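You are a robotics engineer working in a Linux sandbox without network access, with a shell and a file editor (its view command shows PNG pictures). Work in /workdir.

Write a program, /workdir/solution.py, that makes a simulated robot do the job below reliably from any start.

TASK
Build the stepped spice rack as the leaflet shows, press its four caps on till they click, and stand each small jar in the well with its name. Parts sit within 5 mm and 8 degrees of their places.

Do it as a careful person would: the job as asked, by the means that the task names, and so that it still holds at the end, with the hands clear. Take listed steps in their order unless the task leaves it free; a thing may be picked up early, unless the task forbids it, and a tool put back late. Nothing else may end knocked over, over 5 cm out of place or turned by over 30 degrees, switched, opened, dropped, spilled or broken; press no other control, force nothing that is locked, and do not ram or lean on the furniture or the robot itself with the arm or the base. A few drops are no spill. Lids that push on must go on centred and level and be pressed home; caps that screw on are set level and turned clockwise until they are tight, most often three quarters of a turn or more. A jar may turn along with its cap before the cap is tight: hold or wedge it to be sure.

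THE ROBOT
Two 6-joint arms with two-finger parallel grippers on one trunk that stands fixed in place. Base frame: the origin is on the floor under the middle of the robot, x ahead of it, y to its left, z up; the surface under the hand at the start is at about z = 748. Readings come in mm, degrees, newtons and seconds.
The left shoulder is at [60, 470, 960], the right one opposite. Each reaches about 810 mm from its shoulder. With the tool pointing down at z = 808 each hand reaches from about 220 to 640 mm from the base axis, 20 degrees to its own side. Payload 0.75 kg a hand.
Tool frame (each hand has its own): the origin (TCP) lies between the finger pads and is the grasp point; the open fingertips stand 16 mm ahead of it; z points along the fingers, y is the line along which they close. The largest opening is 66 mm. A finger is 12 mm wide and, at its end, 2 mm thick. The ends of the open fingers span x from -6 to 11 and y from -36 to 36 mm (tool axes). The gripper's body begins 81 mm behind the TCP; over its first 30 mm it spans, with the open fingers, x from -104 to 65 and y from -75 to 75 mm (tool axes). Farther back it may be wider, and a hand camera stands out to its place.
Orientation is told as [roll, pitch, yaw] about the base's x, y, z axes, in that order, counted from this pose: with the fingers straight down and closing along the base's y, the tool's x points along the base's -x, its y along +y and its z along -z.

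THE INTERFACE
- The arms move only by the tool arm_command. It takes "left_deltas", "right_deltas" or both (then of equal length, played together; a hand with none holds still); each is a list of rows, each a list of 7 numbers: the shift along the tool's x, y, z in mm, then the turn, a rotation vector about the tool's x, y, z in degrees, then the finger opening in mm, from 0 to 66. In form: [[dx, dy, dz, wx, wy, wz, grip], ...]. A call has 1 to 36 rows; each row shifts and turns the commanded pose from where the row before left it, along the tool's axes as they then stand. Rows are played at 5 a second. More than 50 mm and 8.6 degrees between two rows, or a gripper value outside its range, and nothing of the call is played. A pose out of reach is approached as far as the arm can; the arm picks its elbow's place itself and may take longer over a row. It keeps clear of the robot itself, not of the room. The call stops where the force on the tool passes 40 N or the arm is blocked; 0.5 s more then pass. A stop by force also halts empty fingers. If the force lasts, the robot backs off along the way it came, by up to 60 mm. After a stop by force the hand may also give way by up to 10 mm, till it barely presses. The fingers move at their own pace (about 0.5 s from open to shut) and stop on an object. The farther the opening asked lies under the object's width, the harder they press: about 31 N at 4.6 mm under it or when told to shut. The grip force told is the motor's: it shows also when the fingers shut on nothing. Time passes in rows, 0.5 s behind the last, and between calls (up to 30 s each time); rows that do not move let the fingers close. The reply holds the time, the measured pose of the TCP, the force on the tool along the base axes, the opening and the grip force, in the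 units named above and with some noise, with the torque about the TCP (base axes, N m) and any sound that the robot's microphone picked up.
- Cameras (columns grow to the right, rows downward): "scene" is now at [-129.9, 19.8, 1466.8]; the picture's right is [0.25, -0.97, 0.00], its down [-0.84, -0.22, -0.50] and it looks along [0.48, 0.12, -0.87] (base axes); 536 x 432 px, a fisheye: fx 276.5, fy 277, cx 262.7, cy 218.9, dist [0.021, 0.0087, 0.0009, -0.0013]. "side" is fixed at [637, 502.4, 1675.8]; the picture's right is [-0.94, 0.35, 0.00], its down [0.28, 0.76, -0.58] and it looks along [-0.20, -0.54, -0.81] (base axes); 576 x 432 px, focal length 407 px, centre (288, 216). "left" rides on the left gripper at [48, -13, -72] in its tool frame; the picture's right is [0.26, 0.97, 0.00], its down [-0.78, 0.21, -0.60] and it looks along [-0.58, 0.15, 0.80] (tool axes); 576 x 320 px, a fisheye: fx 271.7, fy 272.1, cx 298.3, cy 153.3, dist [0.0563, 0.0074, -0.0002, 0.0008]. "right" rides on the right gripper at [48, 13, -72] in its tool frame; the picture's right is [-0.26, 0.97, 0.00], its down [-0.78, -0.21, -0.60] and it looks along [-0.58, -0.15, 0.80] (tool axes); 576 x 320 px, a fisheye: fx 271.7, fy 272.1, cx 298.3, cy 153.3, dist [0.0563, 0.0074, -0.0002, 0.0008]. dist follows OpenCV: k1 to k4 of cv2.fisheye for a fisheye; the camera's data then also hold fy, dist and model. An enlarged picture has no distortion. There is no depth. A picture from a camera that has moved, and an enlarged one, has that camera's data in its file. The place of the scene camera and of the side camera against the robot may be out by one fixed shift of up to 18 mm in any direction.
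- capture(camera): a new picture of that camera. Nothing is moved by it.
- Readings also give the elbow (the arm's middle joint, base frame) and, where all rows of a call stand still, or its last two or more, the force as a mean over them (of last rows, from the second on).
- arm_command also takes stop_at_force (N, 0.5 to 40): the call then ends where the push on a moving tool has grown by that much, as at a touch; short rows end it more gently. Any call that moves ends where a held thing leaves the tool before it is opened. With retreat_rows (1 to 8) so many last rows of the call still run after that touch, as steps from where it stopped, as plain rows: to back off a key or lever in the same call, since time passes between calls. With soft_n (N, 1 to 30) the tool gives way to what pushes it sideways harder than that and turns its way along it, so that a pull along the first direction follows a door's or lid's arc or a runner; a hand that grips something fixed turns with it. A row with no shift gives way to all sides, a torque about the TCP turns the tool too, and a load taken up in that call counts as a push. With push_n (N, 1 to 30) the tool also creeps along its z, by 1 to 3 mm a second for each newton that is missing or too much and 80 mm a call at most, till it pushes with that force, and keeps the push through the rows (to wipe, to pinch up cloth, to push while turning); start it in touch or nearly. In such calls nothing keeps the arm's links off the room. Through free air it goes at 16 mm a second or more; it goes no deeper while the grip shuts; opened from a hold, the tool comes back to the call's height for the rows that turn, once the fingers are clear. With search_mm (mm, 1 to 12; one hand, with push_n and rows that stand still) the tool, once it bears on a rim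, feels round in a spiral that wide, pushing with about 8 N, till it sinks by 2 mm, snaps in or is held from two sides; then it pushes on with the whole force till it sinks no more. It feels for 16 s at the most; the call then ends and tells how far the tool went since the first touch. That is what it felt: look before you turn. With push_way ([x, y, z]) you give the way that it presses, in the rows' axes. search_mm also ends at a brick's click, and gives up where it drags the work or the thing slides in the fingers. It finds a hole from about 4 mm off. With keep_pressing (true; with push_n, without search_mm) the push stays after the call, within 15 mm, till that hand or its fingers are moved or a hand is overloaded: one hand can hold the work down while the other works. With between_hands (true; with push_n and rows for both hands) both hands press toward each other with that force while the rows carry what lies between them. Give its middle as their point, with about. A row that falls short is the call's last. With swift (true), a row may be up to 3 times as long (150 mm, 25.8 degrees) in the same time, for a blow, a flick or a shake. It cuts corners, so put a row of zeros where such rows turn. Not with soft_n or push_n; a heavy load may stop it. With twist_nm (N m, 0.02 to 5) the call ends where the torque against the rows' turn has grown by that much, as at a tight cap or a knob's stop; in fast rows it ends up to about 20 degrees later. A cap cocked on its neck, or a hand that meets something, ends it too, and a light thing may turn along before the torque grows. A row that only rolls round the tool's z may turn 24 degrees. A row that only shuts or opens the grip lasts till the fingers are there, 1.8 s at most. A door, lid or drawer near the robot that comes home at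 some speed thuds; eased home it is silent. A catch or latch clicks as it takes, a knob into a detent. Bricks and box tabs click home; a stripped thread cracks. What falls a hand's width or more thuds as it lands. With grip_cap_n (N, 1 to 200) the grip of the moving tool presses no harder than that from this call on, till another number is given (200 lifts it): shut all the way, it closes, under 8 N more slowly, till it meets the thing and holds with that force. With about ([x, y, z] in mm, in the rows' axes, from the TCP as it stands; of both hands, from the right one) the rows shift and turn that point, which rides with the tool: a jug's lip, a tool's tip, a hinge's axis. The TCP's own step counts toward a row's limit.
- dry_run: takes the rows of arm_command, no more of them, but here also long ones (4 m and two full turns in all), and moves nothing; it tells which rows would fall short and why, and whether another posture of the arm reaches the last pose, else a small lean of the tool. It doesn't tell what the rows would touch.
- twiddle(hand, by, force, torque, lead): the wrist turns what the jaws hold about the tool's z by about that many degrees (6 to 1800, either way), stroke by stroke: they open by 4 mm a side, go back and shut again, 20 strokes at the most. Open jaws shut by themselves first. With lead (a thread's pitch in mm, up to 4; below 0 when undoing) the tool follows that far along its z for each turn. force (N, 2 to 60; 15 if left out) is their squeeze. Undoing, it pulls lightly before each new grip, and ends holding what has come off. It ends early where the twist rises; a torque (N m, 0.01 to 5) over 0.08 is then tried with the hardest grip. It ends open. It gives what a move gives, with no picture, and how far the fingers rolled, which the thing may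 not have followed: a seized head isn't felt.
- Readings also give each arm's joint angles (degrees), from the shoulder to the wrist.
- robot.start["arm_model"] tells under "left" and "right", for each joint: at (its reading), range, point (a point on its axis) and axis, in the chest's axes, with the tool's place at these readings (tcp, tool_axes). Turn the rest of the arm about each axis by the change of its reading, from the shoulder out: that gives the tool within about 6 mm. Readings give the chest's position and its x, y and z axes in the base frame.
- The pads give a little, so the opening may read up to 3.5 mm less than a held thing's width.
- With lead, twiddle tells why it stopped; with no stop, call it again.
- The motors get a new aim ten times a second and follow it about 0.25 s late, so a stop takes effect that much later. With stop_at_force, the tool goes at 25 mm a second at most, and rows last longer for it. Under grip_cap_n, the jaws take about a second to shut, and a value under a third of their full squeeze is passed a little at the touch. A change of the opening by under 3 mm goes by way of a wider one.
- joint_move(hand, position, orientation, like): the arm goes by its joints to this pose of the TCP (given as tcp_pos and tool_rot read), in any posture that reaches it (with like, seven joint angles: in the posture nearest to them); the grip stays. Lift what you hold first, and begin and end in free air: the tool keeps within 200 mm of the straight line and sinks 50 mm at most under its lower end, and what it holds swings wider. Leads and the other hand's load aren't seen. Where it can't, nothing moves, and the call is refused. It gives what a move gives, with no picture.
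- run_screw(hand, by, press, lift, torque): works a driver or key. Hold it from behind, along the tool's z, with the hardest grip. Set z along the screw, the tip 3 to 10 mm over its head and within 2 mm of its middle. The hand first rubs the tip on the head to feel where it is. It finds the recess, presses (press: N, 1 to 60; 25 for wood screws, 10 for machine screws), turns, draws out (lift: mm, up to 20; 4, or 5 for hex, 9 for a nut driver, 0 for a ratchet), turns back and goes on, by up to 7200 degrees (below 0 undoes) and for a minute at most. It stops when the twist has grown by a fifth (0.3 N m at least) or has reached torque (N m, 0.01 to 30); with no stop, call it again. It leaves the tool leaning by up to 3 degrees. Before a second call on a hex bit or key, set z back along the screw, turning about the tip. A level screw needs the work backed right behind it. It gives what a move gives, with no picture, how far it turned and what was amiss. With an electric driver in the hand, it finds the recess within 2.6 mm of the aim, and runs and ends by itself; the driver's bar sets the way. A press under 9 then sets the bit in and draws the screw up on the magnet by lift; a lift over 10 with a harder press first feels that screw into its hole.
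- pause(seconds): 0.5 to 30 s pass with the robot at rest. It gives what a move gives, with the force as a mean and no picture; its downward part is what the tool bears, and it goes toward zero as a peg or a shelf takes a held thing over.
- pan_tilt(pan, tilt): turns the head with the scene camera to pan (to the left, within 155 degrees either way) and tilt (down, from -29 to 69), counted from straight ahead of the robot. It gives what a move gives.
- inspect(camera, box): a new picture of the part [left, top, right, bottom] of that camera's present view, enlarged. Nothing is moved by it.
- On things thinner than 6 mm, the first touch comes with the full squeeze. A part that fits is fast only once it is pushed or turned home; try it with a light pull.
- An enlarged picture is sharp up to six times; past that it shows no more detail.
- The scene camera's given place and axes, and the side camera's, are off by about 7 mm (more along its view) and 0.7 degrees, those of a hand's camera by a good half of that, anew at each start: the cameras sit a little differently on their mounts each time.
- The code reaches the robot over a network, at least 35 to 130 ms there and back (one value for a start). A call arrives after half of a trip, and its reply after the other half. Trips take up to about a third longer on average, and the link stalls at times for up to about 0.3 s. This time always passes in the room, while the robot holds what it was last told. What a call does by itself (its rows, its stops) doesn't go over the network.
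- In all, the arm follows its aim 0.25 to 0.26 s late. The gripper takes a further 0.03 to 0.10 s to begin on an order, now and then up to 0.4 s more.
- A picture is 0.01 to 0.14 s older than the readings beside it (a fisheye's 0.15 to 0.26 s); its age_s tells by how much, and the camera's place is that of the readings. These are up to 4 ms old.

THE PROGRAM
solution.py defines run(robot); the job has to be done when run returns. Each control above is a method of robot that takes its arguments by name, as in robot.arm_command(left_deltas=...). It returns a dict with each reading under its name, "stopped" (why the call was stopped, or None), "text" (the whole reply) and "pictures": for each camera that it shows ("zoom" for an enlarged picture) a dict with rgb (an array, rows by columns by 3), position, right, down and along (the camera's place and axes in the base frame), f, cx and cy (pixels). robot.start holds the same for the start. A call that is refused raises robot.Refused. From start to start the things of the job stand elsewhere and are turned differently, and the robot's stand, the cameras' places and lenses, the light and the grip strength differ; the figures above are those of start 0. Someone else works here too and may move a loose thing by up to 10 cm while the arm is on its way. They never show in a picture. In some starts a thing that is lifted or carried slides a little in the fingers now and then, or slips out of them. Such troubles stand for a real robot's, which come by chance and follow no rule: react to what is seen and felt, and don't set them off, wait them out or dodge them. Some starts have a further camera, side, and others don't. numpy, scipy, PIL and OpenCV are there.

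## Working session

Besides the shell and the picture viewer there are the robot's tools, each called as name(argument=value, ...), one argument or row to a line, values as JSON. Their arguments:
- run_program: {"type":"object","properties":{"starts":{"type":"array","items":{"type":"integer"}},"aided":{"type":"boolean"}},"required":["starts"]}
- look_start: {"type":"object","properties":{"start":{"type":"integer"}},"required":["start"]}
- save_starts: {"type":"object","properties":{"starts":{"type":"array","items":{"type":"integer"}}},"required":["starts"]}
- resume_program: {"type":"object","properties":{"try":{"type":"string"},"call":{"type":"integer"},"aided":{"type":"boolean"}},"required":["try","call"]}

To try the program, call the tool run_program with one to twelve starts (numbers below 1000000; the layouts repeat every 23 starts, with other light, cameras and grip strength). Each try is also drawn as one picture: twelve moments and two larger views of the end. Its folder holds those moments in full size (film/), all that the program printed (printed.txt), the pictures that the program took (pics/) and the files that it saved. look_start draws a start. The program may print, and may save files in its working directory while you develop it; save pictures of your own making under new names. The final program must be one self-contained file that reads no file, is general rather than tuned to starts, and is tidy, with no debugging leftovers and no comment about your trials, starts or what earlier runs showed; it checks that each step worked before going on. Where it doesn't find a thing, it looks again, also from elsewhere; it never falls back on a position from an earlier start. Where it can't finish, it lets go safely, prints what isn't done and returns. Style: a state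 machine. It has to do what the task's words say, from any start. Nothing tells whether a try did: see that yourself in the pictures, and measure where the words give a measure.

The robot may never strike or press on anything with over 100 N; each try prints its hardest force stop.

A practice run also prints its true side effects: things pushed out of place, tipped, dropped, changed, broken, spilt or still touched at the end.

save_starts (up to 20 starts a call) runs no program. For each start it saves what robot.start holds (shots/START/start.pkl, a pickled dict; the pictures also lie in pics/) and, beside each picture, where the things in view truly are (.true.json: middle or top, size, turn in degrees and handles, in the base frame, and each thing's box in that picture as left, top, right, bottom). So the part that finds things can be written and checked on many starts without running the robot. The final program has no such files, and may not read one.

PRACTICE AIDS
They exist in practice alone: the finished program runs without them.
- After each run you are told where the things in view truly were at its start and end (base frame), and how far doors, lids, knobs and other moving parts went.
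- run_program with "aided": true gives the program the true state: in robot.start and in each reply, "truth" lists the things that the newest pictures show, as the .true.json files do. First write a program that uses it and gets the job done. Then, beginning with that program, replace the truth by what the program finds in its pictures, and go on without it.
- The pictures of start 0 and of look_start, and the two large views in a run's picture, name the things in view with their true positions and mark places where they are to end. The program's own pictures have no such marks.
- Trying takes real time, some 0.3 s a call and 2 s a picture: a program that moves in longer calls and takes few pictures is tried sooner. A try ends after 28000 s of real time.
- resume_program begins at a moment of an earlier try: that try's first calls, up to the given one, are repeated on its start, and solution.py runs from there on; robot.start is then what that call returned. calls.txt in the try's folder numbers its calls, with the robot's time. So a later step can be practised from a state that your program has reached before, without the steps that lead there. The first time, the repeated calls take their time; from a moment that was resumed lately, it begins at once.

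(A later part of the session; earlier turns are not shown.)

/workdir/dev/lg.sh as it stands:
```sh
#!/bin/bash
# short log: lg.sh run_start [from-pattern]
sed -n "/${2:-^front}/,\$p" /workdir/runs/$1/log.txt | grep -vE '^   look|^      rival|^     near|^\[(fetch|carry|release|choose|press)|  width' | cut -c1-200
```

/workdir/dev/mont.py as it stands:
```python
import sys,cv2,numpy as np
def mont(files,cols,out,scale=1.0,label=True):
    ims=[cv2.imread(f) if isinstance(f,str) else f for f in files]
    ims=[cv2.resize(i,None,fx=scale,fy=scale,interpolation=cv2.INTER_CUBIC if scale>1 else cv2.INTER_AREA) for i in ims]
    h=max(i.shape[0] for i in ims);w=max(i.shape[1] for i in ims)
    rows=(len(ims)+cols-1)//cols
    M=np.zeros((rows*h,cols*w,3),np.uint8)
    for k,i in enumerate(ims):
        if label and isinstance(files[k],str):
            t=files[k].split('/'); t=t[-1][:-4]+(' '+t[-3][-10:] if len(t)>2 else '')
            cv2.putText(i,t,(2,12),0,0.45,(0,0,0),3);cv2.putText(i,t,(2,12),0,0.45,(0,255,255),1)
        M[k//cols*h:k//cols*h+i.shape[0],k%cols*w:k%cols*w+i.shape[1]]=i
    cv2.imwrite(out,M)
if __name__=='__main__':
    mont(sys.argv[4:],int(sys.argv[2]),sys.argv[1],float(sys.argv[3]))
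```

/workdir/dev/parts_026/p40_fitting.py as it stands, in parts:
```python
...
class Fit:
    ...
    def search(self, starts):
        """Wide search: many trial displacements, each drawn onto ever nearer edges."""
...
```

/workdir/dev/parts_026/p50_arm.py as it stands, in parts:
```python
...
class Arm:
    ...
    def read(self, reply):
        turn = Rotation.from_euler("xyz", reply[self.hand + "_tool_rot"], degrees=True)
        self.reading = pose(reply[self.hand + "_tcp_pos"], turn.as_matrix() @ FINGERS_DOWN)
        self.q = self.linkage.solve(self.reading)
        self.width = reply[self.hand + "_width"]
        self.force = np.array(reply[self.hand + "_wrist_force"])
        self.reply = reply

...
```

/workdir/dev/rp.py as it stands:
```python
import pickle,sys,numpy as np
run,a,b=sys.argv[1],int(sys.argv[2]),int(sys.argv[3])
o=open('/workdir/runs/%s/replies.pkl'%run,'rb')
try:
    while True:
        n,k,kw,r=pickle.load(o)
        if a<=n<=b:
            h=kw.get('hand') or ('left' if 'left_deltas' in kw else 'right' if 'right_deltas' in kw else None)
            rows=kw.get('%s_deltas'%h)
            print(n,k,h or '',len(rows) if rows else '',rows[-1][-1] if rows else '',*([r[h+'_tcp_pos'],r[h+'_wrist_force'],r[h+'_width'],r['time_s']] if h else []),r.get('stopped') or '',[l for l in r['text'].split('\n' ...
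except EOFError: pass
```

```bash
cd /workdir; r=runs/026_start51; python dev/mont.py v/a.png 1 1.0 $r/fit072.jpg $r/fit073.jpg; python dev/mont.py v/b.png 1 1.0 $r/fit077.jpg $r/fit083.jpg; for s in 46 48 37 38 30; do echo == $s; bash dev/lg.sh 026_start$s 'STEP rail' | sed '/STEP .* jar/,$d' | grep -v "own " | cut -c1-120; done
```

```text
== 46
STEP rail cost 10.8 [('left', 583.0, -71.0)] grasp [ -0. 110.  22.] tilt 50
  before closing [ 1.71  2.17  1.48  0.04 -0.17  0.01]
[insert call 304 t 683 cpu 230 real 1847]
  hover miss 1 [[-0.8, -1.0, -2.0], [-1.9, -1.0, -1.8]]
  hover miss 1 [[0.0, 0.7, 0.1], [-0.2, 0.7, -0.4]]
  felt [[0.4, -1.6, 8.5], [0.9, -1.4, 10.9]]
  IN? True [[-0.3, -1.0, 9.9], [2.2, -1.2, 7.5]]
[insert call 312 t 702 cpu 238 real 1896]
  hover miss 1 [[-0.0, -0.6, -2.1], [-0.1, -0.6, -2.2]]
   TEXT heard: pop
  felt [[-0.0, 0.0, 1.7], [1.9, -0.1, 2.7]]
  IN? True [[0.2, -0.1, 2.9], [2.5, -0.1, -1.9]]
  sunk [[1.1, -0.6, -1.6], [3.7, -0.6, 1.3]]
   TEXT heard: snap
[check call 321 t 722 cpu 245 real 1954]
  STAYS [[0.6, 0.1, -0.3], [0.8, 0.4, -0.2]]
== 48
STEP rail cost 7.0 [('left', 582.0, 21.0)] grasp [-0. 67. 23.] tilt 40
  before closing [-0.49 -2.49 -2.53 -0.15  0.02 -0.1 ]
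[insert call 304 t 670 cpu 308 real 2004]
  hover miss 1 [[-0.8, -1.1, -2.2], [-2.9, -1.1, -2.0]]
  hover miss 1 [[-0.3, -0.1, -1.8], [-1.1, -0.1, -3.0]]
  hover miss 1 [[-0.4, -0.4, -0.3], [-0.2, -0.4, 0.5]]
  felt [[0.3, -1.7, 8.4], [0.8, -1.6, 10.7]]
  IN? True [[0.0, -0.6, 8.8], [-0.1, -0.1, 10.3]]
[insert call 313 t 688 cpu 315 real 2058]
  hover miss 1 [[0.1, 0.6, -2.2], [0.1, 0.6, -1.7]]
  felt [[0.5, -1.4, 5.9], [0.7, -1.0, 6.4]]
  IN? True [[0.1, -0.4, 9.0], [1.2, 0.3, 0.3]]
[insert call 320 t 705 cpu 320 real 2100]
  hover miss 1 [[0.2, 0.1, -1.7], [0.3, 0.1, -1.8]]
  felt [[-0.1, 1.8, 0.8], [0.5, 2.0, 0.1]]
  IN? True [[1.0, -0.2, 0.3], [1.5, 0.3, -0.7]]
  sunk [[1.8, 0.5, -1.6], [1.9, 1.0, 0.6]]
[check call 329 t 724 cpu 326 real 2146]
  STAYS [[0.4, -0.1, -0.6], [-0.3, 0.8, 0.2]]
== 37
STEP rail cost 8.7 [('left', 628.0, 101.0)] grasp [ -0. 107.  23.] tilt 40
  before closing [ 1.52 -0.04  0.29 -0.24  0.04  0.34]
[insert call 302 t 674 cpu 214 real 1779]
  hover miss 1 [[-0.9, -1.3, -1.6], [-1.6, -1.3, -2.7]]
  hover miss 1 [[-0.3, 0.4, -1.7], [-0.7, 0.4, -2.8]]
  felt [[-0.5, -0.6, 2.0], [0.4, 0.4, 2.9]]
  IN? True [[0.5, -1.1, -0.6], [6.9, -0.5, 5.9]]
[insert call 310 t 694 cpu 222 real 1836]
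  hover miss 1 [[0.3, -0.1, -1.5], [-1.6, -0.1, -1.5]]
  hover miss 1 [[-0.2, -0.0, -2.4], [0.1, -0.0, -2.9]]
   TEXT heard: pop, pop
  felt [[0.5, -3.0, 9.2], [3.6, -2.4, 13.9]]
  IN? True [[0.9, 0.7, 9.2], [3.3, 0.3, 12.4]]
   TEXT heard: snap
[insert call 318 t 715 cpu 231 real 1899]
  hover miss 1 [[-0.1, -0.1, -1.7], [-1.4, -0.1, -3.0]]
  hover miss 1 [[-0.6, -0.1, -2.4], [-0.8, -0.1, -1.7]]
   TEXT heard: pop
  felt [[-0.0, -3.4, 9.2], [1.1, -3.4, 13.6]]
  IN? True [[0.5, 0.6, 9.9], [-0.3, 0.1, 13.5]]
   TEXT heard: snap
[insert call 326 t 736 cpu 240 real 1963]
  hover miss 1 [[-0.5, 0.5, -1.8], [0.0, 0.5, -3.1]]
   TEXT heard: pop, pop, pop
  felt [[-0.9, -6.7, 10.1], [-0.2, -6.6, 15.8]]
  IN? True [[-0.4, -3.4, 9.3], [1.3, 1.8, 19.6]]
[insert call 333 t 754 cpu 246 real 2027]
  hover miss 1 [[-0.5, 0.0, -1.8], [-1.2, 0.0, -2.0]]
  hover miss 1 [[-0.2, 0.3, -3.0], [0.1, 0.3, -3.3]]
  felt [[0.2, -5.7, 9.9], [0.8, -5.2, 14.8]]
  IN? True [[0.9, -0.9, 9.2], [2.1, 1.7, 20.4]]
[insert call 341 t 772 cpu 251 real 2072]
  hover miss 1 [[-0.6, -0.5, -1.6], [0.2, -0.5, -2.3]]
  felt [[-0.1, -6.3, 8.8], [-1.7, -5.8, 14.7]]
  IN? True [[1.2, 1.8, 8.9], [-3.5, -1.2, 12.9]]
[insert call 348 t 790 cpu 257 real 2125]
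[recover call 348 t 790 cpu 257 real 2125]
  rack [(0.98, [-0.6, 3.0, 0.1]), (0.38, [45.4, 3.4, 0.4]), (0.89, [-0.0, 3.0, 0.1])]
PRESS right cap of the dark shelf right 1.3 {'snap': 6, 'pop': 6}
   TEXT heard: snap
  press 8.0 [ 0.76 -0.81 -0.34] [-1.3 -1.7  9.7]
PRESS left cap of the dark shelf left 0.0 {'snap': 7, 'pop': 6}
   TEXT heard: snap
  press 8.0 [-0.07  0.16 -1.13] [ 2.8 -1.9 11. ]
PRESS right cap of the light shelf right 0.5 {'snap': 8, 'pop': 6}
  press 8.0 [-0.02  0.2  -1.28] [2.8 2.3 8.4]
   TEXT heard: snap
  press 14.0 [ 0.08  0.2  -1.48] [ 6.8  5.9 14.8]
PRESS left cap of the light shelf left 0.0 {'snap': 9, 'pop': 6}
  press 8.0 [-0.33 -0.06 -0.56] [ 4.3 -2.2  9.3]
   TEXT heard: snap
  press 14.0 [-0.54  0.73 -1.64] [ 5.3 -1.3 12.4]
STEP rail cost 8.4 [('left', 629.0, 100.0)] grasp [  -0. -107.   23.] tilt 40
  before closing [-0.22  0.5  -0.93 -0.14 -0.06  0.14]
[insert call 400 t 891 cpu 266 real 2278]
  hover miss 1 [[0.2, 0.1, -1.9], [-0.9, 0.1, -1.8]]
  felt [[0.4, -0.0, 11.2], [2.3, 1.0, 16.1]]
  IN? True [[0.7, 2.6, 9.7], [2.6, 3.5, 21.4]]
[insert call 407 t 911 cpu 274 real 2336]
  hover miss 1 [[-0.6, -0.8, -1.6], [-1.3, -0.8, -1.1]]
  hover miss 1 [[0.1, -0.7, 0.5], [-0.1, -0.7, 1.2]]
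  felt [[0.6, -3.2, 10.0], [2.1, -2.9, 13.9]]
  IN? True [[0.9, -1.7, 9.9], [1.1, -0.3, 11.4]]
[insert call 415 t 932 cpu 282 real 2394]
  hover miss 1 [[0.5, -0.4, -1.9], [-0.7, -0.4, -2.0]]
  felt [[1.8, -1.5, 10.8], [3.9, -0.2, 15.1]]
  IN? True [[0.7, 0.1, 9.0], [5.0, 2.1, 21.4]]
[insert call 422 t 950 cpu 288 real 2442]
  hover miss 1 [[0.2, -0.5, -1.5], [0.3, -0.5, -1.4]]
  felt [[-0.3, -3.3, 9.7], [0.3, -3.0, 13.4]]
  IN? True [[0.8, -1.4, 10.2], [-2.3, -0.5, 12.9]]
[insert call 429 t 968 cpu 294 real 2483]
  hover miss 1 [[0.2, 0.2, -2.0], [0.4, 0.2, -2.2]]
  felt [[3.0, -2.8, 9.5], [2.8, -1.7, 13.7]]
  IN? True [[3.9, -0.5, 10.1], [2.4, 0.0, 12.4]]
[insert call 436 t 987 cpu 301 real 2528]
  hover miss 1 [[0.1, -0.0, -1.7], [-1.8, -0.0, -2.7]]
  hover miss 1 [[-0.6, -0.3, -2.2], [-1.6, -0.3, -1.3]]
  hover miss 1 [[-0.2, 0.0, -1.9], [0.8, 0.0, -1.5]]
  felt [[-2.2, 0.1, 0.9], [-2.5, 1.2, 0.9]]
  IN? True [[0.2, -0.4, -0.7], [-1.4, -0.5, 5.1]]
  sunk [[-0.3, -2.1, -0.5], [-1.4, -2.2, 1.6]]
[check call 447 t 1010 cpu 307 real 2580]
  STAYS [[0.7, -0.8, -0.7], [0.3, -0.5, 0.6]]
== 38
STEP rail cost 7.3 [('left', 421.0, 113.0)] grasp [ 0. 78. 22.] tilt 10
  before closing [ 1.22  0.19 -0.92 -0.18  0.09 -0.66]
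[insert call 253 t 591 cpu 297 real 1816]
  hover miss 0 [[0.5, -0.8, -1.4], [0.1, -0.8, -0.2]]
  felt [[-0.6, -0.9, 1.3], [-0.8, -1.0, 1.2]]
  IN? True [[-4.6, -0.7, -5.8], [1.5, -0.6, 1.6]]
[insert call 260 t 606 cpu 302 real 1858]
  hover miss 0 [[0.4, -1.3, 0.1], [0.1, -1.3, -0.4]]
  hover miss 0 [[-0.3, -0.6, -0.6], [0.0, -0.6, -0.6]]
  felt [[-5.2, 2.9, 13.3], [-0.2, 3.5, 9.0]]
  IN? True [[-5.9, 1.9, 3.0], [0.9, 2.2, 11.2]]
[insert call 268 t 623 cpu 307 real 1911]
  hover miss 0 [[-0.3, -0.5, -0.2], [0.4, -0.5, -0.6]]
  felt [[-6.1, 3.2, 12.1], [-1.9, 3.5, 8.8]]
  IN? True [[-4.0, 3.3, 5.3], [1.3, 3.5, 11.3]]
[insert call 275 t 641 cpu 314 real 1963]
  hover miss 0 [[-0.5, -0.1, -1.3], [-0.1, -0.1, -0.2]]
  felt [[-2.6, -1.3, 4.1], [-1.9, -1.2, 3.0]]
  IN? True [[-1.6, 0.1, 3.5], [1.3, 0.6, 1.9]]
  sunk [[-1.0, 0.8, 3.3], [1.8, 1.3, 1.3]]
[check call 284 t 663 cpu 321 real 2025]
  STAYS [[3.6, 0.3, 9.3], [0.5, 0.8, 0.1]]
  STAYS [[3.7, 0.3, 9.2], [-0.2, 1.0, -0.3]]
STEP rail cost 5.0 [('left', 428.0, 113.0)] grasp [ 0. -4. 20.] tilt 0
  before closing [ 0.59  0.26 -0.25  0.09  0.17 -0.3 ]
[insert call 298 t 692 cpu 328 real 2073]
  hover miss 1 [[-0.7, -1.1, -0.4], [-0.3, -1.1, -0.7]]
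  hover miss 1 [[-0.4, -0.6, -0.1], [-0.1, -0.6, -0.8]]
  felt [[-0.8, -0.6, 1.0], [-0.5, -0.4, 1.3]]
  IN? True [[2.3, -0.4, 2.1], [0.6, -0.2, -0.4]]
  sunk [[1.3, 0.2, 1.2], [0.3, 0.4, 0.7]]
[check call 308 t 712 cpu 333 real 2123]
  STAYS [[1.1, -0.4, 0.8], [1.2, -0.0, 0.2]]
== 30
STEP rail cost 16.4 [('left', 559.0, -62.0)] grasp [ -0. 110.  22.] tilt 50
  before closing [-0.86 -0.18  2.09 -0.03 -0.26  0.13]
[insert call 267 t 620 cpu 218 real 1680]
  hover miss 1 [[-2.9, 1.5, -8.1], [-1.6, 1.5, -9.8]]
  hover miss 1 [[-1.9, -1.6, -1.6], [-2.6, -1.6, -1.2]]
  hover miss 1 [[-0.1, 0.0, -1.3], [-0.8, 0.0, -2.2]]
  felt [[0.9, -4.0, 9.9], [0.3, -3.2, 14.4]]
  IN? True [[0.4, -1.1, 10.7], [2.5, -2.0, 8.0]]
[insert call 276 t 640 cpu 226 real 1754]
  hover miss 1 [[-1.3, 1.1, -3.3], [-0.5, 1.1, -3.9]]
  hover miss 1 [[-2.6, -3.0, -1.0], [-4.6, -3.0, -1.7]]
  hover miss 1 [[-0.5, 0.0, -0.3], [-0.8, 0.0, -1.1]]
  felt [[0.6, -0.4, 9.4], [0.2, -1.1, 11.8]]
  IN? True [[1.1, 0.3, 10.7], [-0.2, -0.1, 8.6]]
[insert call 285 t 662 cpu 235 real 1823]
  hover miss 1 [[-2.0, -0.2, -2.6], [-2.0, -0.2, -3.2]]
  hover miss 1 [[-0.6, -0.4, -1.3], [-0.8, -0.4, -2.0]]
  felt [[-0.9, 1.8, 1.7], [-1.0, 0.9, 1.6]]
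  IN? True [[0.7, -0.9, 0.3], [3.5, -1.3, 7.2]]
  sunk [[0.8, -0.7, 0.4], [2.7, -1.2, 3.9]]
[check call 295 t 685 cpu 242 real 1881]
  STAYS [[0.4, 0.4, -0.0], [1.0, 0.3, -0.6]]
```

View /workdir/v/a.png

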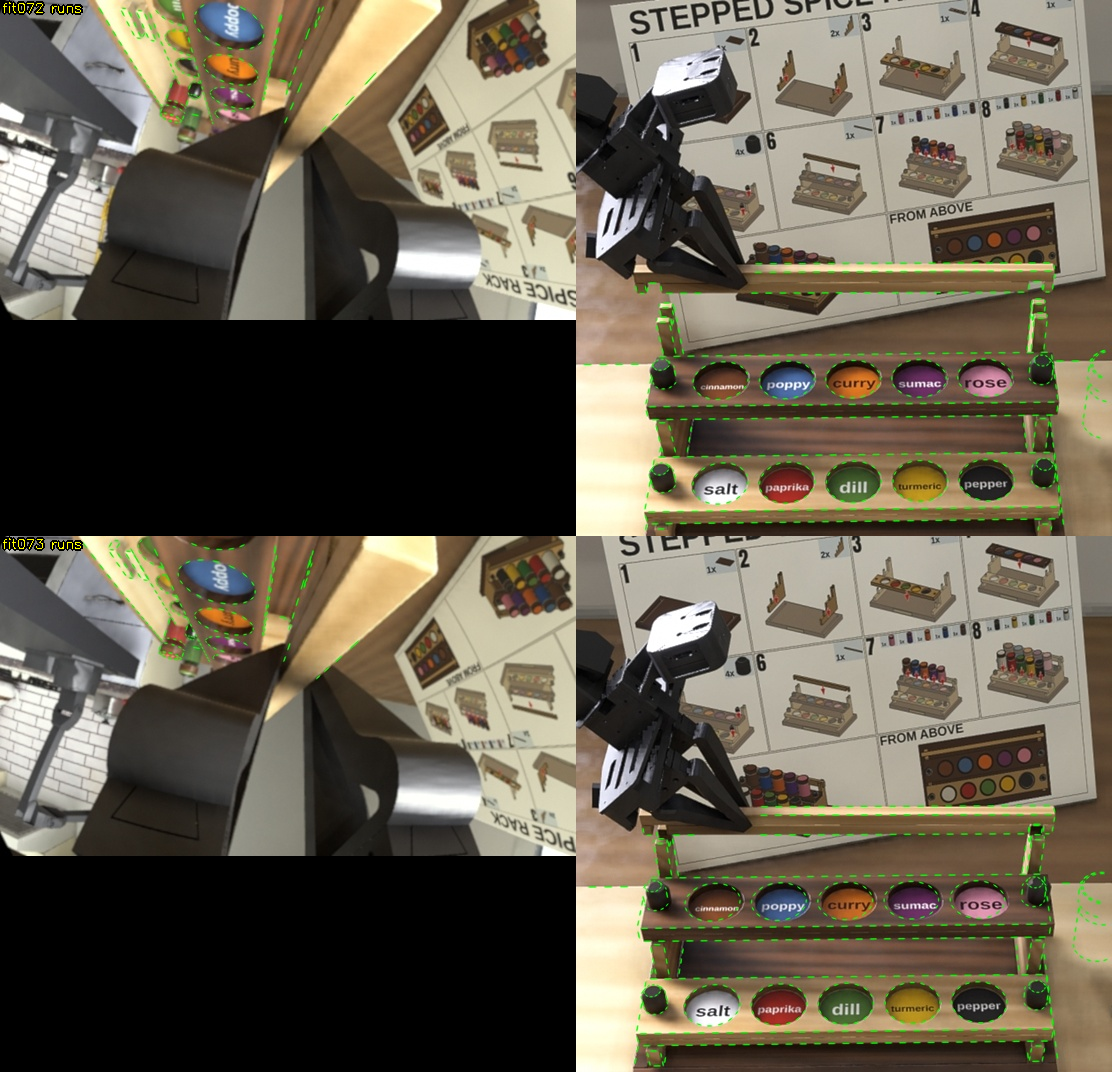

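```bash
cd /workdir; cat > dev/stats.py <<'EOF'
import sys,re,glob,collections
for run in sorted(glob.glob('/workdir/runs/%s_start*'%sys.argv[1])):
    L=open(run+'/log.txt').read().split('\n'); out=[]; cur=None
    for l in L:
        m=re.match(r'(STEP|ASIDE) (.*?) (cost ([\d.]+)|\[)(.*)',l)
        if m:
            n=m.group(2); n='cap' if 'cap' in n else n.replace(' jar','').replace(' shelf','').replace(' side','S')
            g=re.search(r'grasp \[(.*?)\]',l); y=''
            if n in('light','dark','rail') and g: y='(%d)'%float(g.group(1).split()[1])
            cur=[('~' if m.group(1)=='ASIDE' else '')+n+y,'']; out.append(cur)
        elif cur and l.startswith('[insert'): cur[1]+='i'
        elif cur and l.startswith('[recover'): cur[1]+='R'
        elif cur and l.startswith('[search'): cur[1]+='S'
        elif cur and l.startswith('PRESS'): cur[1]+='p'
        elif cur and 'pop' in l and 'TEXT' in l: cur[1]+='!'
    print(run.split('/')[-1],' '.join('%s:%s'%tuple(o) for o in out))
EOF
python dev/stats.py 026; python dev/stats.py 025; cat dev/parts/p50_arm.py
```

```text
026_start30 leftS:i rightS:i light(81):i dark(4): dark(92):i cap:ip cap:ip cap:ip cap:ip rail(110):iii rose:i sumac:i curry:ii poppy:i cinnamon:i pepper:iii turmeric:i dill:i paprika:i salt:i
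026_start37 leftS:i rightS: rightS:i light(18):i dark(-24): dark(98):i cap: cap:ip cap:ip cap: cap:ip cap:ip rail(107):ii!i!i!iiiRpppp rail(-107):iiiiii rose:ii sumac: sumac:i curry: curry:i poppy: poppy:i cinnamon: cinnamon:i pepper:i turmeric:i dill: dill:i paprika: paprika:ii salt: salt:i
026_start38 leftS:i rightS:i light(-64):i dark(4):i cap:ip cap:ip cap:ip cap:ip rail(78):iiii rail(-4):i rose: rose:i sumac:i curry:i poppy:i cinnamon:i pepper: pepper:i turmeric: turmeric: turmeric:i dill:i paprika:i salt:i
026_start46 leftS:i rightS:i ~cap: ~cap: light(81):i dark(-4): dark(92):i cap:iip cap:ip cap:i!ip cap:ip rail(110):ii! rose:i sumac:i curry:i poppy:i!i cinnamon: cinnamon:i pepper:i turmeric:i dill:i paprika:i salt:i
026_start48 leftS:i rightS:i rightS:i ~salt: light(38):i dark(98):i cap:ip cap:ip cap: cap:ip cap:ip rail(67):iii rose:i sumac:i curry:i poppy: poppy:i cinnamon: cinnamon:i pepper:iSS turmeric:i dill:i paprika:i salt:i
026_start51 leftS:i rightS:i light(38):i dark(78):i cap:ip cap:ip cap: cap:ip ~salt: cap:ip rail(87):i!i!iiiiiR
026_start62 leftS:i rightS: rightS:i light(61):i dark(101):iiiRRRRRRRRR
026_start65 leftS:i rightS: rightS:ii rightS:i light(41):i dark(4): dark(72):i cap: cap:ip cap:ip cap:ip cap:ip rail(110):iiiRSSSSSSSSS
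025_start13 leftS:i rightS:ii light(58):i dark(98):i cap:ip cap:ip cap: cap:ip cap:ip rail(87):ii!i!iR rail(87):i!i!i!iR rail(87):i!i!i!iiR rail(87):i!i!i!i!iR rail(87):i rose:i sumac:i curry:i poppy:i cinnamon: cinnamon:i pepper:i turmeric:i dill:i paprika:i salt:i
025_start46 ~cap: ~cap: leftS:i rightS:i light(81):i dark(-4): dark(87):i cap:ip cap:S cap:ip cap:ii!S cap: cap:ipS cap: cap:iiiiiiiiiR cap:iiiiiiiiiR cap:iiiiiiiiiR cap:iiii!iiii!iR cap:i!iiii!i!i!i!iR cap:i!iiiiii!i!iR cap:i!i!iiiiiiiR cap:iiiiiiiiiR cap:iiR
025_start48 ~salt: leftS:i leftS:i rightS:i light(58):i dark(81):iiiiiiiiiRR dark(81):S dark(24):S dark(24):S dark(24):S dark(24):S dark(24):S dark(24):S dark(24):S dark(24):S
025_start51 leftS:i rightS:i light(38):i dark(98):i cap:ip cap:ip cap: cap:ip ~salt: cap:ip rail(107):iR rail(90):iR rail(90):iR rail(90):S rail(90):iR rail(90):iR rail(90):S rail(90):iR rail(90):S rail(90):S rail(90):iR rail(90):S rail(90):iR rail(90):iR
025_start52 leftS:i rightS:iiii light(-2):i dark(18):i cap:ip cap:ip cap: cap:ip cap:iii!i!p rail(7):i! rose:S rose:i! sumac:i curry: curry:i poppy: poppy:i cinnamon: cinnamon:i pepper:i turmeric:i dill:i paprika: paprika:i salt:i
025_start61 leftS:i rightS:i light(-64):ii dark(4):i cap:ip cap:ip cap:ip cap: cap:ip rail(47):i rose: rose:i sumac:i curry:i poppy:i cinnamon:i pepper: pepper:S pepper:i turmeric: turmeric: turmeric:i dill:i paprika:i salt:ii
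025_start62 leftS:S leftS:iiiiii rightS:SSSSSSSSS
025_start65 leftS:i rightS: rightS:i light(41):iS dark(4): dark(87):i cap: cap:ip cap:ip cap:ip cap:ipSSSSSSSSS
# ----------------------------------------------------------------------------------------------
# Arms: calibration against what the hand camera sees, and moves that allow for sag and friction
# ----------------------------------------------------------------------------------------------

ROWS_PER_CALL = 36


class Bumped(Exception):
    """A move was stopped before its end."""


class Listener:
    """Passes calls on to the robot, and counts the sounds that its replies report."""

    def __init__(self, robot):
        self.start, self.Refused = robot.start, robot.Refused
        self.robot, self.sounds = robot, collections.Counter()

    def call(self, control, **arguments):
        reply = getattr(self.robot, control)(**arguments)
        self.sounds.update(re.findall(r"[a-z]+", " ".join(re.findall(r"heard:(.*)", reply["text"]))))
        return reply


class Calibration:
    """Maps an arm's joint readings to where its tool and its camera truly are."""

    JOINTS, BASE, SAG, MOUNT = slice(0, 6), slice(6, 12), slice(12, 18), slice(18, 24)
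    PRIOR = np.array([1.2, 2.0, 2.0, 2.5, 2.5, 2.5, 10.0, 10.0, 4.0, 0.3, 0.3, 0.5,
                      1e-3, 0.06, 0.1, 0.6, 0.6, 1e-3, 3.5, 3.5, 3.5, 0.45, 0.45, 0.45])
    NOISE = np.diag(np.array([0.45, 0.45, 0.45, 0.12, 0.12, 0.12]) ** 2)

    def __init__(self, linkage, mount):
        self.linkage, self.mount = linkage, mount
        self.values = np.zeros(len(self.PRIOR))
        self.covariance = np.diag(self.PRIOR**2)
        self.sightings = []
        self.local = np.zeros(6)

    @property
    def shoulder(self):
        return self.linkage.shoulder + self.values[self.BASE][:3]

    def offsets(self, q):
        return self.values[self.JOINTS] + self.values[self.SAG] * self.linkage.weight(q)

    def modelled(self, q):
        return nudged(self.linkage.forward(q + self.offsets(q)), self.values[self.BASE],
                      self.linkage.shoulder)

    def tool(self, q):
        return nudged(self.modelled(q), self.local)

    def camera(self, tool):
        return tool @ nudged(self.mount, self.values[self.MOUNT])

    def rough_joints(self, tools):
        """Joint angles for many poses at once, without the small terms."""
        base = nudged(np.eye(4), self.values[self.BASE], self.linkage.shoulder)
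        return self.linkage.solve(inverse(base) @ tools) - self.values[self.JOINTS]

    def joints(self, tool):
        """The readings at which the tool is at this pose; NaN if it is out of reach."""
        q = self.rough_joints(nudged(tool, -self.local))
        return q - self.values[self.SAG] * self.linkage.weight(q)

    def slope(self, q):
        """The camera's modelled pose, and its twist for a unit of each value."""
        tool = self.modelled(q)
        camera = self.camera(tool)
        joints = self.linkage.jacobian(q + self.offsets(q), camera[:3, 3])
        base = np.eye(6)
        base[:3, 3:] = np.radians(np.cross(np.eye(3), camera[:3, 3] - self.linkage.shoulder)).T
        return camera, np.hstack([joints, base, joints * self.linkage.weight(q),
                                  np.kron(np.eye(2), tool[:3, :3])])

    def doubt(self, q):
        """Covariance of the camera's pose at these readings."""
        slope = self.slope(q)[1]
        return slope @ self.covariance @ slope.T + 2.0 * self.NOISE

    def learn(self, q, camera, information):
        """Adds a measured camera pose and fits all values anew."""
        weight = np.linalg.inv(np.linalg.inv(information + 1e-6 * np.eye(6)) + self.NOISE)
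        self.sightings.append((q, camera, weight))
        del self.sightings[12:-24]
        for _ in range(2):
            normal, push = np.diag(self.PRIOR**-2), -self.values / self.PRIOR**2
            for readings, seen, weight in self.sightings:
                expected, slope = self.slope(readings)
                miss = twist_between(expected, seen)
                if len(self.sightings) > 4:
                    weight = weight / math.sqrt(1.0 + miss @ weight @ miss / 20.0)
                normal += slope.T @ weight @ slope
                push += slope.T @ weight @ miss
            self.covariance = np.linalg.inv(normal)
            self.values = self.values + self.covariance @ push
        tool = camera @ inverse(self.camera(np.eye(4)))
        self.local = twist_between(self.modelled(q), tool)


class Arm:
    """One arm with its gripper. Poses are true ones, in the frame of the head camera's survey."""

    GIVE = np.array([0.14, 0.14, 0.13, 0.55, 0.45, 0.55])
    FRICTION = np.array([0.17, 0.10, 0.37, 0.15, 0.15, 0.15])
    LOADED_FRICTION = np.array([0.0, 0.09, 0.0, 0.0, 0.0, 0.0])

    def __init__(self, robot, hand):
        self.robot, self.hand = robot, hand
        self.side = 1.0 if hand == "left" else -1.0
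        shoulder = np.add(robot.start["arm_model"][hand]["point"][1], robot.start["chest position"])
        self.linkage = Linkage(shoulder, hand == "left")
        self.read(robot.start)
        self.aim = self.reading
        self.opening = FULL_OPENING
        self.held, self.grasp = None, None
        told = View(robot.start["pictures"][hand]).told
        self.calibration = Calibration(self.linkage, inverse(self.reading) @ told)
        self.parking = self.linkage.solve(pose((150.0, 720.0 * self.side, 1100.0),
                                               tool_axes(60.0 * self.side)))

    def read(self, reply):
        turn = Rotation.from_euler("xyz", reply[self.hand + "_tool_rot"], degrees=True)
        self.reading = pose(reply[self.hand + "_tcp_pos"], turn.as_matrix() @ FINGERS_DOWN)
        self.q = self.linkage.solve(self.reading)
        self.width = reply[self.hand + "_width"]
        self.force = np.array(reply[self.hand + "_wrist_force"])
        self.reply = reply

    @property
    def tool(self):
        return self.calibration.tool(self.q)

    @property
    def load(self):
        """The pose of the held part."""
        return self.tool @ inverse(self.grasp)

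    @property
    def parked(self):
        return np.abs(self.q - self.parking).max() < 8.0

    def effort(self, tool, point):
        """Ranks tool poses by their strain, and like ones by how far from the camera a point is."""
        return strain(self.calibration.joints(tool)) + 0.002 * place(inverse(tool), point)[0]

    def screens(self):
        """The arm as bodies that hide things from other cameras, each with a margin."""
        points = self.linkage.chain(self.q)[1]
        found = [(Body(gripper_shape(self.width, HAND_BOXES), self.tool), 3.0)]
        for start, end in zip(points[1:3], points[2:4]):
            axes = Rotation.align_vectors(end - start, UP)[0].as_matrix()
            link = Shape().drum(0, 0, LINK_RADIUS, -40.0, length(end - start) + 40.0)
            found.append((Body(link, pose(start, axes)), 10.0))
        return found

    def yielding(self, q, force, point=None):
        """How far the joints give way to a force on the tool."""
        return self.GIVE * np.degrees(force @ self.linkage.jacobian(q, point)[:3]) / 1000.0

    def lead(self, q, way):
        """How far the command must run ahead of joints that move this way."""
        weight = self.linkage.weight(q)
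        friction = self.FRICTION + self.LOADED_FRICTION * np.abs(weight)
        lead = np.sign(way) * friction - self.GIVE * weight
        if self.held:
            middle = place(self.linkage.forward(q) @ inverse(self.grasp), self.held.shape.middle)
            lead += self.yielding(q, WEIGHTS[self.held.kind] * UP, middle)
        return lead

    def swing(self, q):
        """A move by the joints through free air; unlike rows, it leaves no drift in the command."""
        aim = self.linkage.forward(q + self.lead(q, q - self.q))
        angles = Rotation.from_matrix(aim[:3, :3] @ FINGERS_DOWN).as_euler("xyz", degrees=True)
        try:
            self.read(self.robot.call("joint_move", hand=self.hand, position=aim[:3, 3].tolist(),
                                      orientation=angles.tolist(),
                                      like=np.insert(q, 2, 0.0).tolist()))
        except self.robot.Refused:
            log("   REFUSED", __import__('sys').exc_info()[1])
            return self.travel([q])
        self.aim = self.reading if self.reply["stopped"] else aim
        if self.reply["stopped"]:
            raise Bumped(self.reply["stopped"])

    def rows(self, aims):
        """The rows that lead the command through these poses, split where a step is too long."""
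        rows = []
        for aim in aims:
            twist = twist_between(self.aim, aim)
            count = math.ceil(max(length(twist[:3]) / 49.0, length(twist[3:]) / 8.4, 1e-6))
            for stop in [nudged(self.aim, twist * k / count) for k in range(1, count)] + [aim]:
                step = inverse(self.aim) @ stop
                rows.append([*step[:3, 3].tolist(), *rotation_vector(step[:3, :3]).tolist(),
                             float(self.opening)])
                self.aim = stop
        return rows

    def aims(self, path, push=(0.0, 0.0, 0.0)):
        """The commands that take the joints along a path, with a push (N, world axes) at the tool."""
        if not np.isfinite(path).all():
            raise Bumped("out of reach")
        q, lead, aims = self.q, self.linkage.solve(self.aim) - self.q, []
        friction = lead - self.lead(q, np.zeros(6))
        for target in path:
            give = self.yielding(target, np.asarray(push))
            way = np.where(np.abs(target - q) < 0.02, target - q + give, target - q)
            lead = self.lead(target, np.zeros(6))
            most = self.lead(target, np.ones(6)) - lead
            friction = np.clip(friction + 2.0 * most * way / 0.16, -most, most)
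            aims.append(self.linkage.forward(target + lead + friction + give))
            q = target
        return aims

    def play(self, aims):
        send({self: self.rows(aims)})

    def follow(self, path):
        """Moves through joint readings, a row each."""
        self.play(self.aims(path))

    def relax(self):
        """Sets the command so that the hand pushes on nothing."""
        self.play([self.linkage.forward(self.q + self.lead(self.q, np.zeros(6)))])

    def travel(self, stations):
        """Rows along straight lines in joint space, easing in and out."""
        fine = np.vstack([np.linspace(a, b, 40) for a, b in zip([self.q, *stations], stations)])
        tools = np.array([self.linkage.forward(q) for q in fine])
        steps = np.abs(np.diff(tools, axis=0))
        effort = np.maximum(np.linalg.norm(steps[:, :3, 3], axis=1) / 42.0,
                            np.linalg.norm(steps[:, :3, :3], axis=(1, 2)) / 0.18)
        effort = np.r_[0.0, np.cumsum(effort + 1e-9)]
        rows = math.ceil(effort[-1]) + 2
        pace = np.minimum(np.minimum(np.arange(rows), np.arange(rows)[::-1]) + 1.0, 3.0)
        marks = effort[-1] * np.cumsum(pace) / pace.sum()
        self.follow(np.array([np.interp(marks, effort, joint) for joint in fine.T]).T)

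    def lifted(self, tool, rise):
        """The posture with the tool this much higher, drawn in where the reach would not do."""
        wrist = place(tool, -WRIST_TO_TCP * UP) - self.calibration.shoulder
        reach = max(length(wrist), 598.0 - rise / 30.0)
        excess = length(wrist[:2]) - math.sqrt(max(reach**2 - (wrist[2] + rise) ** 2, 0.0))
        inward = -max(excess, 0.0) * unit(wrist * (1, 1, 0))
        return self.calibration.joints(shifted(tool, rise * UP + inward))

    def column(self, tool, first, last):
        """Moves straight up or down between two heights over a pose, slowly near the pose."""
        marks = np.linspace(math.sqrt(first + 4.0), math.sqrt(last + 4.0),
                            math.ceil(abs(last - first) / 10.0) + 2)[1:] ** 2 - 4.0
        self.follow(np.array([self.lifted(tool, rise) for rise in marks]))

    def go(self, tool):
        """A short move through free air."""
        q = self.calibration.joints(tool)
        if not np.isfinite(q).all():
            raise Bumped("out of reach")
        self.swing(q)

    def path(self, tools):
        return np.array([self.calibration.joints(tool) for tool in tools])

    def slide(self, tools):
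        """A move in touch with things, a row for each tool pose."""
        self.follow(self.path(tools))

    def lean(self, tool, push):
        """Pushes (N, world axes) on what the tool touches at this pose."""
        q = self.calibration.joints(tool)
        give = self.yielding(q, push)
        self.play([self.linkage.forward(q + self.lead(q, give) + give)] * 2)

    def grip(self, opening):
        self.opening = opening
        self.play([self.aim])


def send(rows):
    """Plays the rows of one arm, or as many rows of each arm together."""
    robot, count = next(iter(rows)).robot, min(map(len, rows.values()))
    for first in range(0, count, ROWS_PER_CALL):
        reply = robot.call("arm_command", **{arm.hand + "_deltas": own[first:first + ROWS_PER_CALL]
                                             for arm, own in rows.items()})
        for arm in rows:
            arm.read(reply)
            arm.aim = arm.reading if reply["stopped"] else arm.aim
        if reply["stopped"]:
            raise Bumped(reply["stopped"])
```

View /workdir/runs/026_start65/film.png

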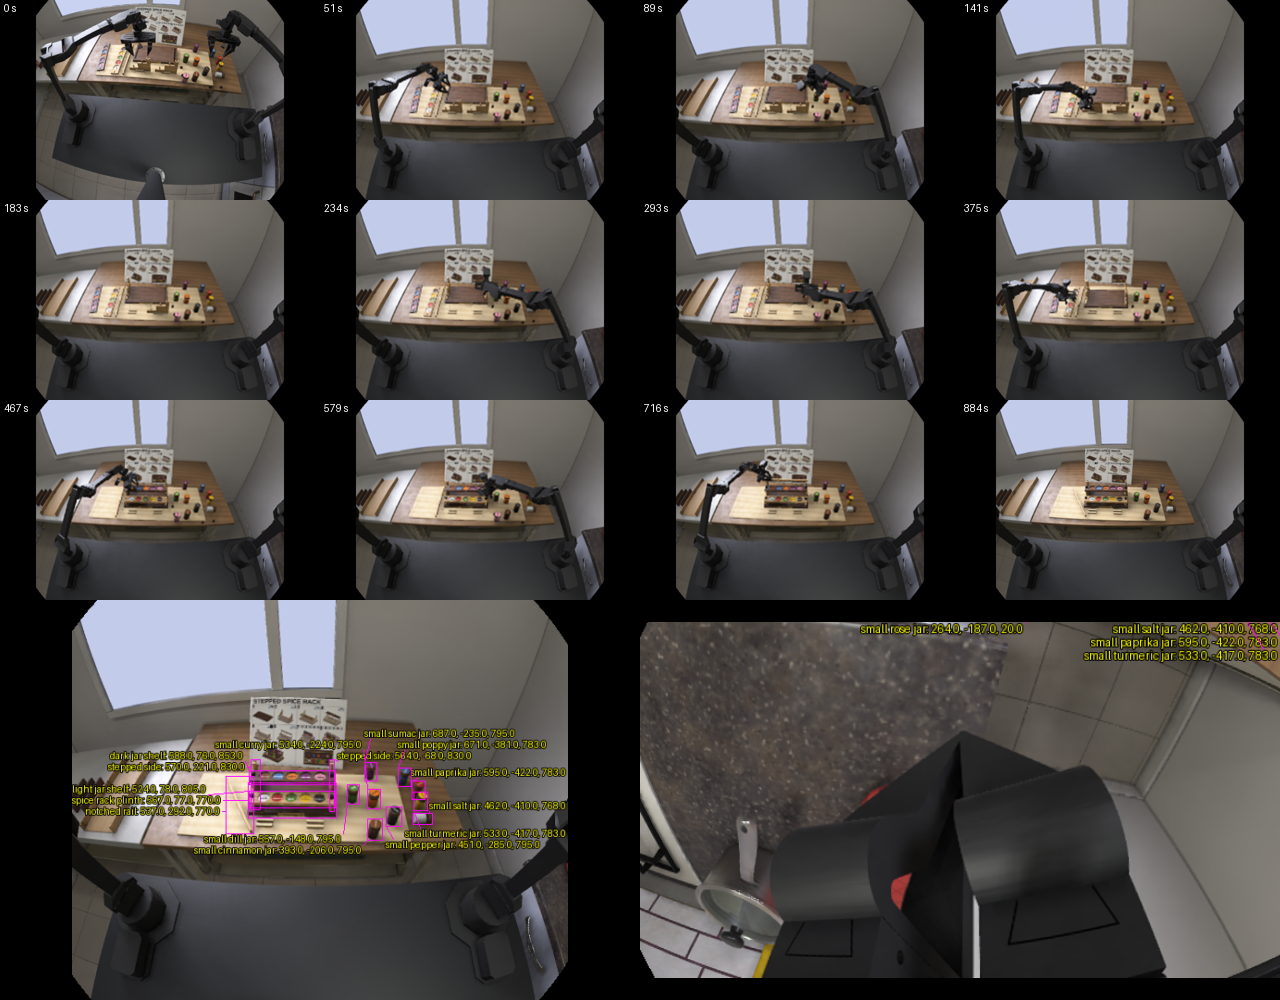

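```bash
cd /workdir; bash dev/lg.sh 026_start65 | grep -v "own " | sed '/STEP light/,$d' | cut -c1-170; grep -n "TEXT" runs/026_start65/log.txt; grep -n "near rose" runs/026_start65/log.txt
```

```text
front [0.47 0.5 ]
missing {}
STEP left side cost 5.4 [('left', 602.0, 229.0)] grasp [11.  0. 59.] tilt 30
  before closing [ 2.11  0.5   1.69  0.   -0.08  0.08]
[insert call 50 t 150 cpu 114 real 636]
  hover miss 0 [[-0.3, 0.7, -1.4], [-0.3, 1.1, -1.4]]
  felt [[0.9, -0.2, 5.3], [0.9, 0.1, 5.6]]
  IN? True [[-0.1, -0.5, 3.9], [-0.1, 0.9, 5.4]]
  sunk [[0.5, -0.5, -0.6], [0.5, 0.3, -0.6]]
[check call 59 t 168 cpu 119 real 692]
  STAYS [[-0.2, 1.0, 0.7], [-0.2, 0.1, -0.1]]
STEP right side cost 16.3 [('right', 435.0, -136.0), ('right', 593.0, -61.0)] grasp [42.  0. 66.] tilt 40
  before closing [ 0.53  1.1   0.38  0.27 -0.08  1.14]
STEP right side cost 9.6 [('right', 593.0, -61.0)] grasp [-12.   0.  70.] tilt 50
  before closing [ 1.01  0.31  0.49  0.23 -0.13  0.37]
[insert call 86 t 234 cpu 135 real 834]
  hover miss 0 [[0.2, -1.7, -0.4], [0.2, -1.3, -0.7]]
  hover miss 0 [[0.2, -1.2, -0.8], [0.2, -1.1, -0.9]]
  hover miss 0 [[0.2, -0.9, -0.8], [0.2, -1.0, -0.9]]
  felt [[0.5, -1.0, 4.9], [0.5, -0.6, 5.5]]
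  IN? True [[1.2, -0.5, 7.8], [1.2, 0.1, 9.8]]
[insert call 95 t 251 cpu 141 real 887]
  hover miss 0 [[-0.7, -0.6, -3.9], [-0.7, -0.6, -3.5]]
  felt [[1.5, 0.1, 5.9], [1.5, -0.0, 6.0]]
  IN? True [[-3.1, 0.2, -2.8], [-2.6, 0.5, 9.1]]
  sunk [[0.0, -0.3, 1.6], [0.0, -0.5, 1.1]]
[check call 104 t 269 cpu 145 real 937]
  STAYS [[2.3, 0.6, 11.7], [2.8, -0.2, 0.0]]
  STAYS [[2.3, 0.6, 12.2], [2.8, -0.2, 0.0]]
STEP right side cost 9.1 [('right', 593.0, -61.0)] grasp [-12.   0.  70.] tilt 50
  before closing [-0.08 -0.68 -0.43 -0.06 -0.46  0.04]
[insert call 119 t 295 cpu 153 real 988]
  hover miss 0 [[-1.0, 0.1, -1.0], [-1.0, -0.1, -1.3]]
  hover miss 0 [[-0.7, -0.1, -0.9], [-0.7, 0.0, -1.2]]
  felt [[1.2, 0.2, 5.2], [1.2, 0.4, 5.1]]
  IN? True [[-0.1, -0.5, 4.3], [-0.1, 0.4, 6.4]]
  sunk [[0.3, 0.4, -0.0], [0.3, 0.6, -0.6]]
[check call 129 t 313 cpu 158 real 1030]
  STAYS [[0.7, 0.5, 0.1], [0.7, 0.4, -0.4]]
[draw_near call 133 t 318 cpu 161 real 1042]
site [598.  84. 761.] {0.0: 93, 20.0: 64, 30.0: 60, 41.0: 28}
DRAW [-41.   0.   0.] [(np.float64(0.4392884784134531), array([14.,  0., 59.])), (np.float64(2.7549085242086164), array([-12.,   0.,  70.]))]
  drawn [(array([-41.6,   0.1,  -2. ]), 9.1), (array([-39.8,   0.7,  -0.4]), 9.4)]
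  rack [(0.97, [0.3, 0.5, 0.4]), (0.88, [0.8, 0.6, 0.4]), (0.88, [0.8, 0.6, 0.4])]
  left to go [-0.59 -0.48  0.  ] -1.348885756069465
[draw_near call 149 t 368 cpu 174 real 1118]
276:   TEXT heard: snap
301:   TEXT heard: snap
308:   TEXT heard: thud
332:   TEXT heard: snap
355:   TEXT heard: snap
63:     near rose 0.69 of 32 [-0.39  0.09  0.  ]
307:     near rose 0.52 of 21 [-2.15  1.74  0.  ]
```

```bash
cd /workdir; sed -n 301,316p runs/026_start65/log.txt | cut -c1-220; grep -n "thud" runs/026_start*/log.txt; python dev/rp.py 026_start65 258 275 | cut -c1-250
```

```text
   TEXT heard: snap
  press 14.0 [-0.33 -0.77 -1.79] [-3.  -2.1 11.8]
[choose call 265 t 580 cpu 216 real 1620]
STEP left cap of the dark shelf cost 14.5 [('left', 582.0, 229.0)] grasp [-6.  0. 21.] tilt 45
[fetch call 265 t 580 cpu 217 real 1621]
   look 67 sup 0.77 128 | cap 1.00 25 w1.00 (0.4 -2.5 -1.2 0 0 0) | cam (0.8 -1.0 0.3 -0.1 0.1 0.1)
     near rose 0.52 of 21 [-2.15  1.74  0.  ]
   TEXT heard: thud
   look 68 sup 0.76 98 | cap 0.83 20 w0.79 (-0.6 -0.2 0.4 0 0 0) | cam (-1.0 0.6 0.2 0.1 0.1 0)
  before closing [ 3.16  0.78 -0.03 -0.21  0.38 -0.06]
  width 16.7
[carry call 273 t 602 cpu 219 real 1673]
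[insert call 274 t 607 cpu 219 real 1687]
   look 69 sup 0.95 79 | cap 0.93 13 w0.75 (0 0.4 1.3 0.3 -0.7 0) | plinth 0.93 43 w0.89 (1.2 0.4 0 0 0 0.3) | side 0.85 17 w0.81 (0 0.1 0 -0.1 0 0) | cam (0.5 0.8 0 0 -0.2 -0.1)
  hover miss 0 [[-0.2, -0.5, 0.3]]
  felt [[0.6, -0.1, 2.4]]
runs/026_start65/log.txt:308:   TEXT heard: thud
runs/026_start65/log.txt:328:PRESS left cap of the dark shelf left 0.1 {'snap': 2, 'thud': 1}
runs/026_start65/log.txt:353:PRESS right cap of the dark shelf right 1.0 {'snap': 3, 'thud': 1}
258 arm_command right 5 0.0 [520.9, -65.2, 874.6] [2.0, 0.5, 4.5] 0.0 573.3  
259 capture     
260 joint_move right   [522.4, -65.0, 859.3] [-11.4, -10.8, -0.1] 0.0 575.4  
261 arm_command right 2 0.0 [522.7, -64.1, 850.1] [0.4, 1.7, 4.3] 0.0 576.4  
262 arm_command right 2 0.0 [522.4, -64.1, 849.2] [0.3, 0.5, 9.4] 0.0 577.4  
263 arm_command right 2 0.0 [522.4, -64.8, 848.0] [-3.0, -2.1, 11.8] 0.0 578.3  ['heard: snap']
264 arm_command right 1 0.0 [522.7, -64.6, 848.9] [-7.3, -6.8, -1.2] 0.0 579.1  
265 arm_command right 4 0.0 [522.8, -64.9, 878.8] [0.3, 1.9, -6.8] 0.0 580.5  
266 arm_command right 26 0.0 [149.9, -721.3, 1099.9] [3.3, -7.4, 4.9] 0.0 587.3  
267 arm_command left 34 26.0 [416.4, -120.9, 805.2] [-0.5, 0.0, 4.5] 25.8 595.1  
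268 capture     
269 arm_command left 4 26.0 [418.3, -120.3, 776.8] [-9.3, 11.6, 6.0] 25.8 597.5  ['heard: thud']
270 capture     
271 arm_command left 2 26.0 [418.6, -122.1, 777.7] [-10.6, 12.7, 5.1] 25.8 599.5  
272 arm_command left 1 0.0 [418.7, -122.0, 777.6] [-5.2, 7.9, 3.9] 16.7 600.4  
273 arm_command left 4 0.0 [418.9, -121.8, 806.5] [11.6, -15.6, -8.1] 16.7 601.8  
274 arm_command left 19 0.0 [590.7, 223.9, 914.1] [2.3, -0.6, 3.3] 16.7 606.7  
275 capture     
```

```bash
cd /workdir; r=runs/026_start65; python dev/mont.py v/a.png 2 1.0 $r/fit067.jpg $r/fit068.jpg; cat dev/parts/p45_gripper.py; cat dev/t31.py; ls $r/*.pkl
```

```text
# ----------------------------------------------------------------------------------------------
# The gripper's form, in tool axes
# ----------------------------------------------------------------------------------------------

FULL_OPENING = 66.0
FINGERTIP = np.array([4.5, 0.0, 16.5])
LINK_RADIUS = 45.0
FINGER_SECTIONS = np.array([  # depth behind the tip, x from, x to, y from, y to
    (0.0, -1.0, 10.5, 0.0, 2.0), (16.0, -6.5, 13.0, 0.0, 8.2), (45.0, -17.0, 18.0, 0.0, 20.0),
    (64.0, -25.0, 30.0, 0.0, 27.0), (92.0, -25.0, 30.0, 0.0, 27.0)])
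HAND_BOXES = (((-36, -75, -112), (30, 75, -77)), ((28, -32, -100), (66, 32, -67)),
              ((-114, -25, -140), (-60, 25, -86)), ((-62, -25, -130), (-30, 25, -90)),
              ((-40, -40, -240), (40, 40, -112)))


def finger_points(opening, depths, across=2):
    """Points around both fingers at these depths behind the tips: (finger, depth, point, xyz)."""
    depths = np.asarray(depths, float)
    x0, x1, y0, y1 = (np.interp(depths, FINGER_SECTIONS[:, 0], column)
                      for column in FINGER_SECTIONS.T[1:])
    points = np.array([[np.c_[x, side * (opening / 2 + y), FINGERTIP[2] - depths]
                        for x in np.linspace(x0, x1, across) for y in (y0, y1)]
                       for side in (1, -1)])
    return points.transpose(0, 2, 1, 3)


def box_points(low, high, pitch):
    """Points about pitch apart on the faces of a box."""
    ticks = [np.linspace(a, b, math.ceil((b - a) / pitch) + 1) for a, b in zip(low, high)]
    grid = np.stack(np.meshgrid(*ticks), axis=-1).reshape(-1, 3)
    return grid[((grid == low) | (grid == high)).any(axis=1)]


def gripper_shape(opening, boxes):
    shape = Shape()
    for finger in finger_points(opening, FINGER_SECTIONS[:, 0]):
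        for near, far in zip(finger, finger[1:]):
            shape.hull(np.vstack([near, far]))
    for low, high in boxes:
        shape.box(low, high, outlined=False)
    return shape


from exp import *
import sys
run,first,last=sys.argv[1],int(sys.argv[2]),int(sys.argv[3])
B,name=replay(run,first); B.sited=True; Planner.CARE=1.0
def cp(self,state):
    log('[%s %d cpu %.1f]'%(state.__name__,CUR[1],time.process_time()))
    if CUR[1]>=last: raise SystemExit
Builder.checkpoint=cp
if len(sys.argv)>4: exec(sys.argv[4])
try: B.run(getattr(B,name))
except (SystemExit,AssertionError) as e: print('end',e)
runs/026_start65/ckpt_111.pkl
runs/026_start65/ckpt_133.pkl
runs/026_start65/ckpt_149.pkl
runs/026_start65/ckpt_169.pkl
runs/026_start65/ckpt_183.pkl
runs/026_start65/ckpt_204.pkl
runs/026_start65/ckpt_217.pkl
runs/026_start65/ckpt_232.pkl
runs/026_start65/ckpt_240.pkl
runs/026_start65/ckpt_256.pkl
runs/026_start65/ckpt_265.pkl
runs/026_start65/ckpt_281.pkl
runs/026_start65/ckpt_291.pkl
runs/026_start65/ckpt_306.pkl
runs/026_start65/ckpt_314.pkl
runs/026_start65/ckpt_349.pkl
runs/026_start65/ckpt_360.pkl
runs/026_start65/ckpt_371.pkl
runs/026_start65/ckpt_381.pkl
runs/026_start65/ckpt_391.pkl
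runs/026_start65/ckpt_40.pkl
runs/026_start65/ckpt_401.pkl
runs/026_start65/ckpt_411.pkl
runs/026_start65/ckpt_421.pkl
runs/026_start65/ckpt_431.pkl
runs/026_start65/ckpt_441.pkl
runs/026_start65/ckpt_63.pkl
runs/026_start65/ckpt_78.pkl
runs/026_start65/replies.pkl
```

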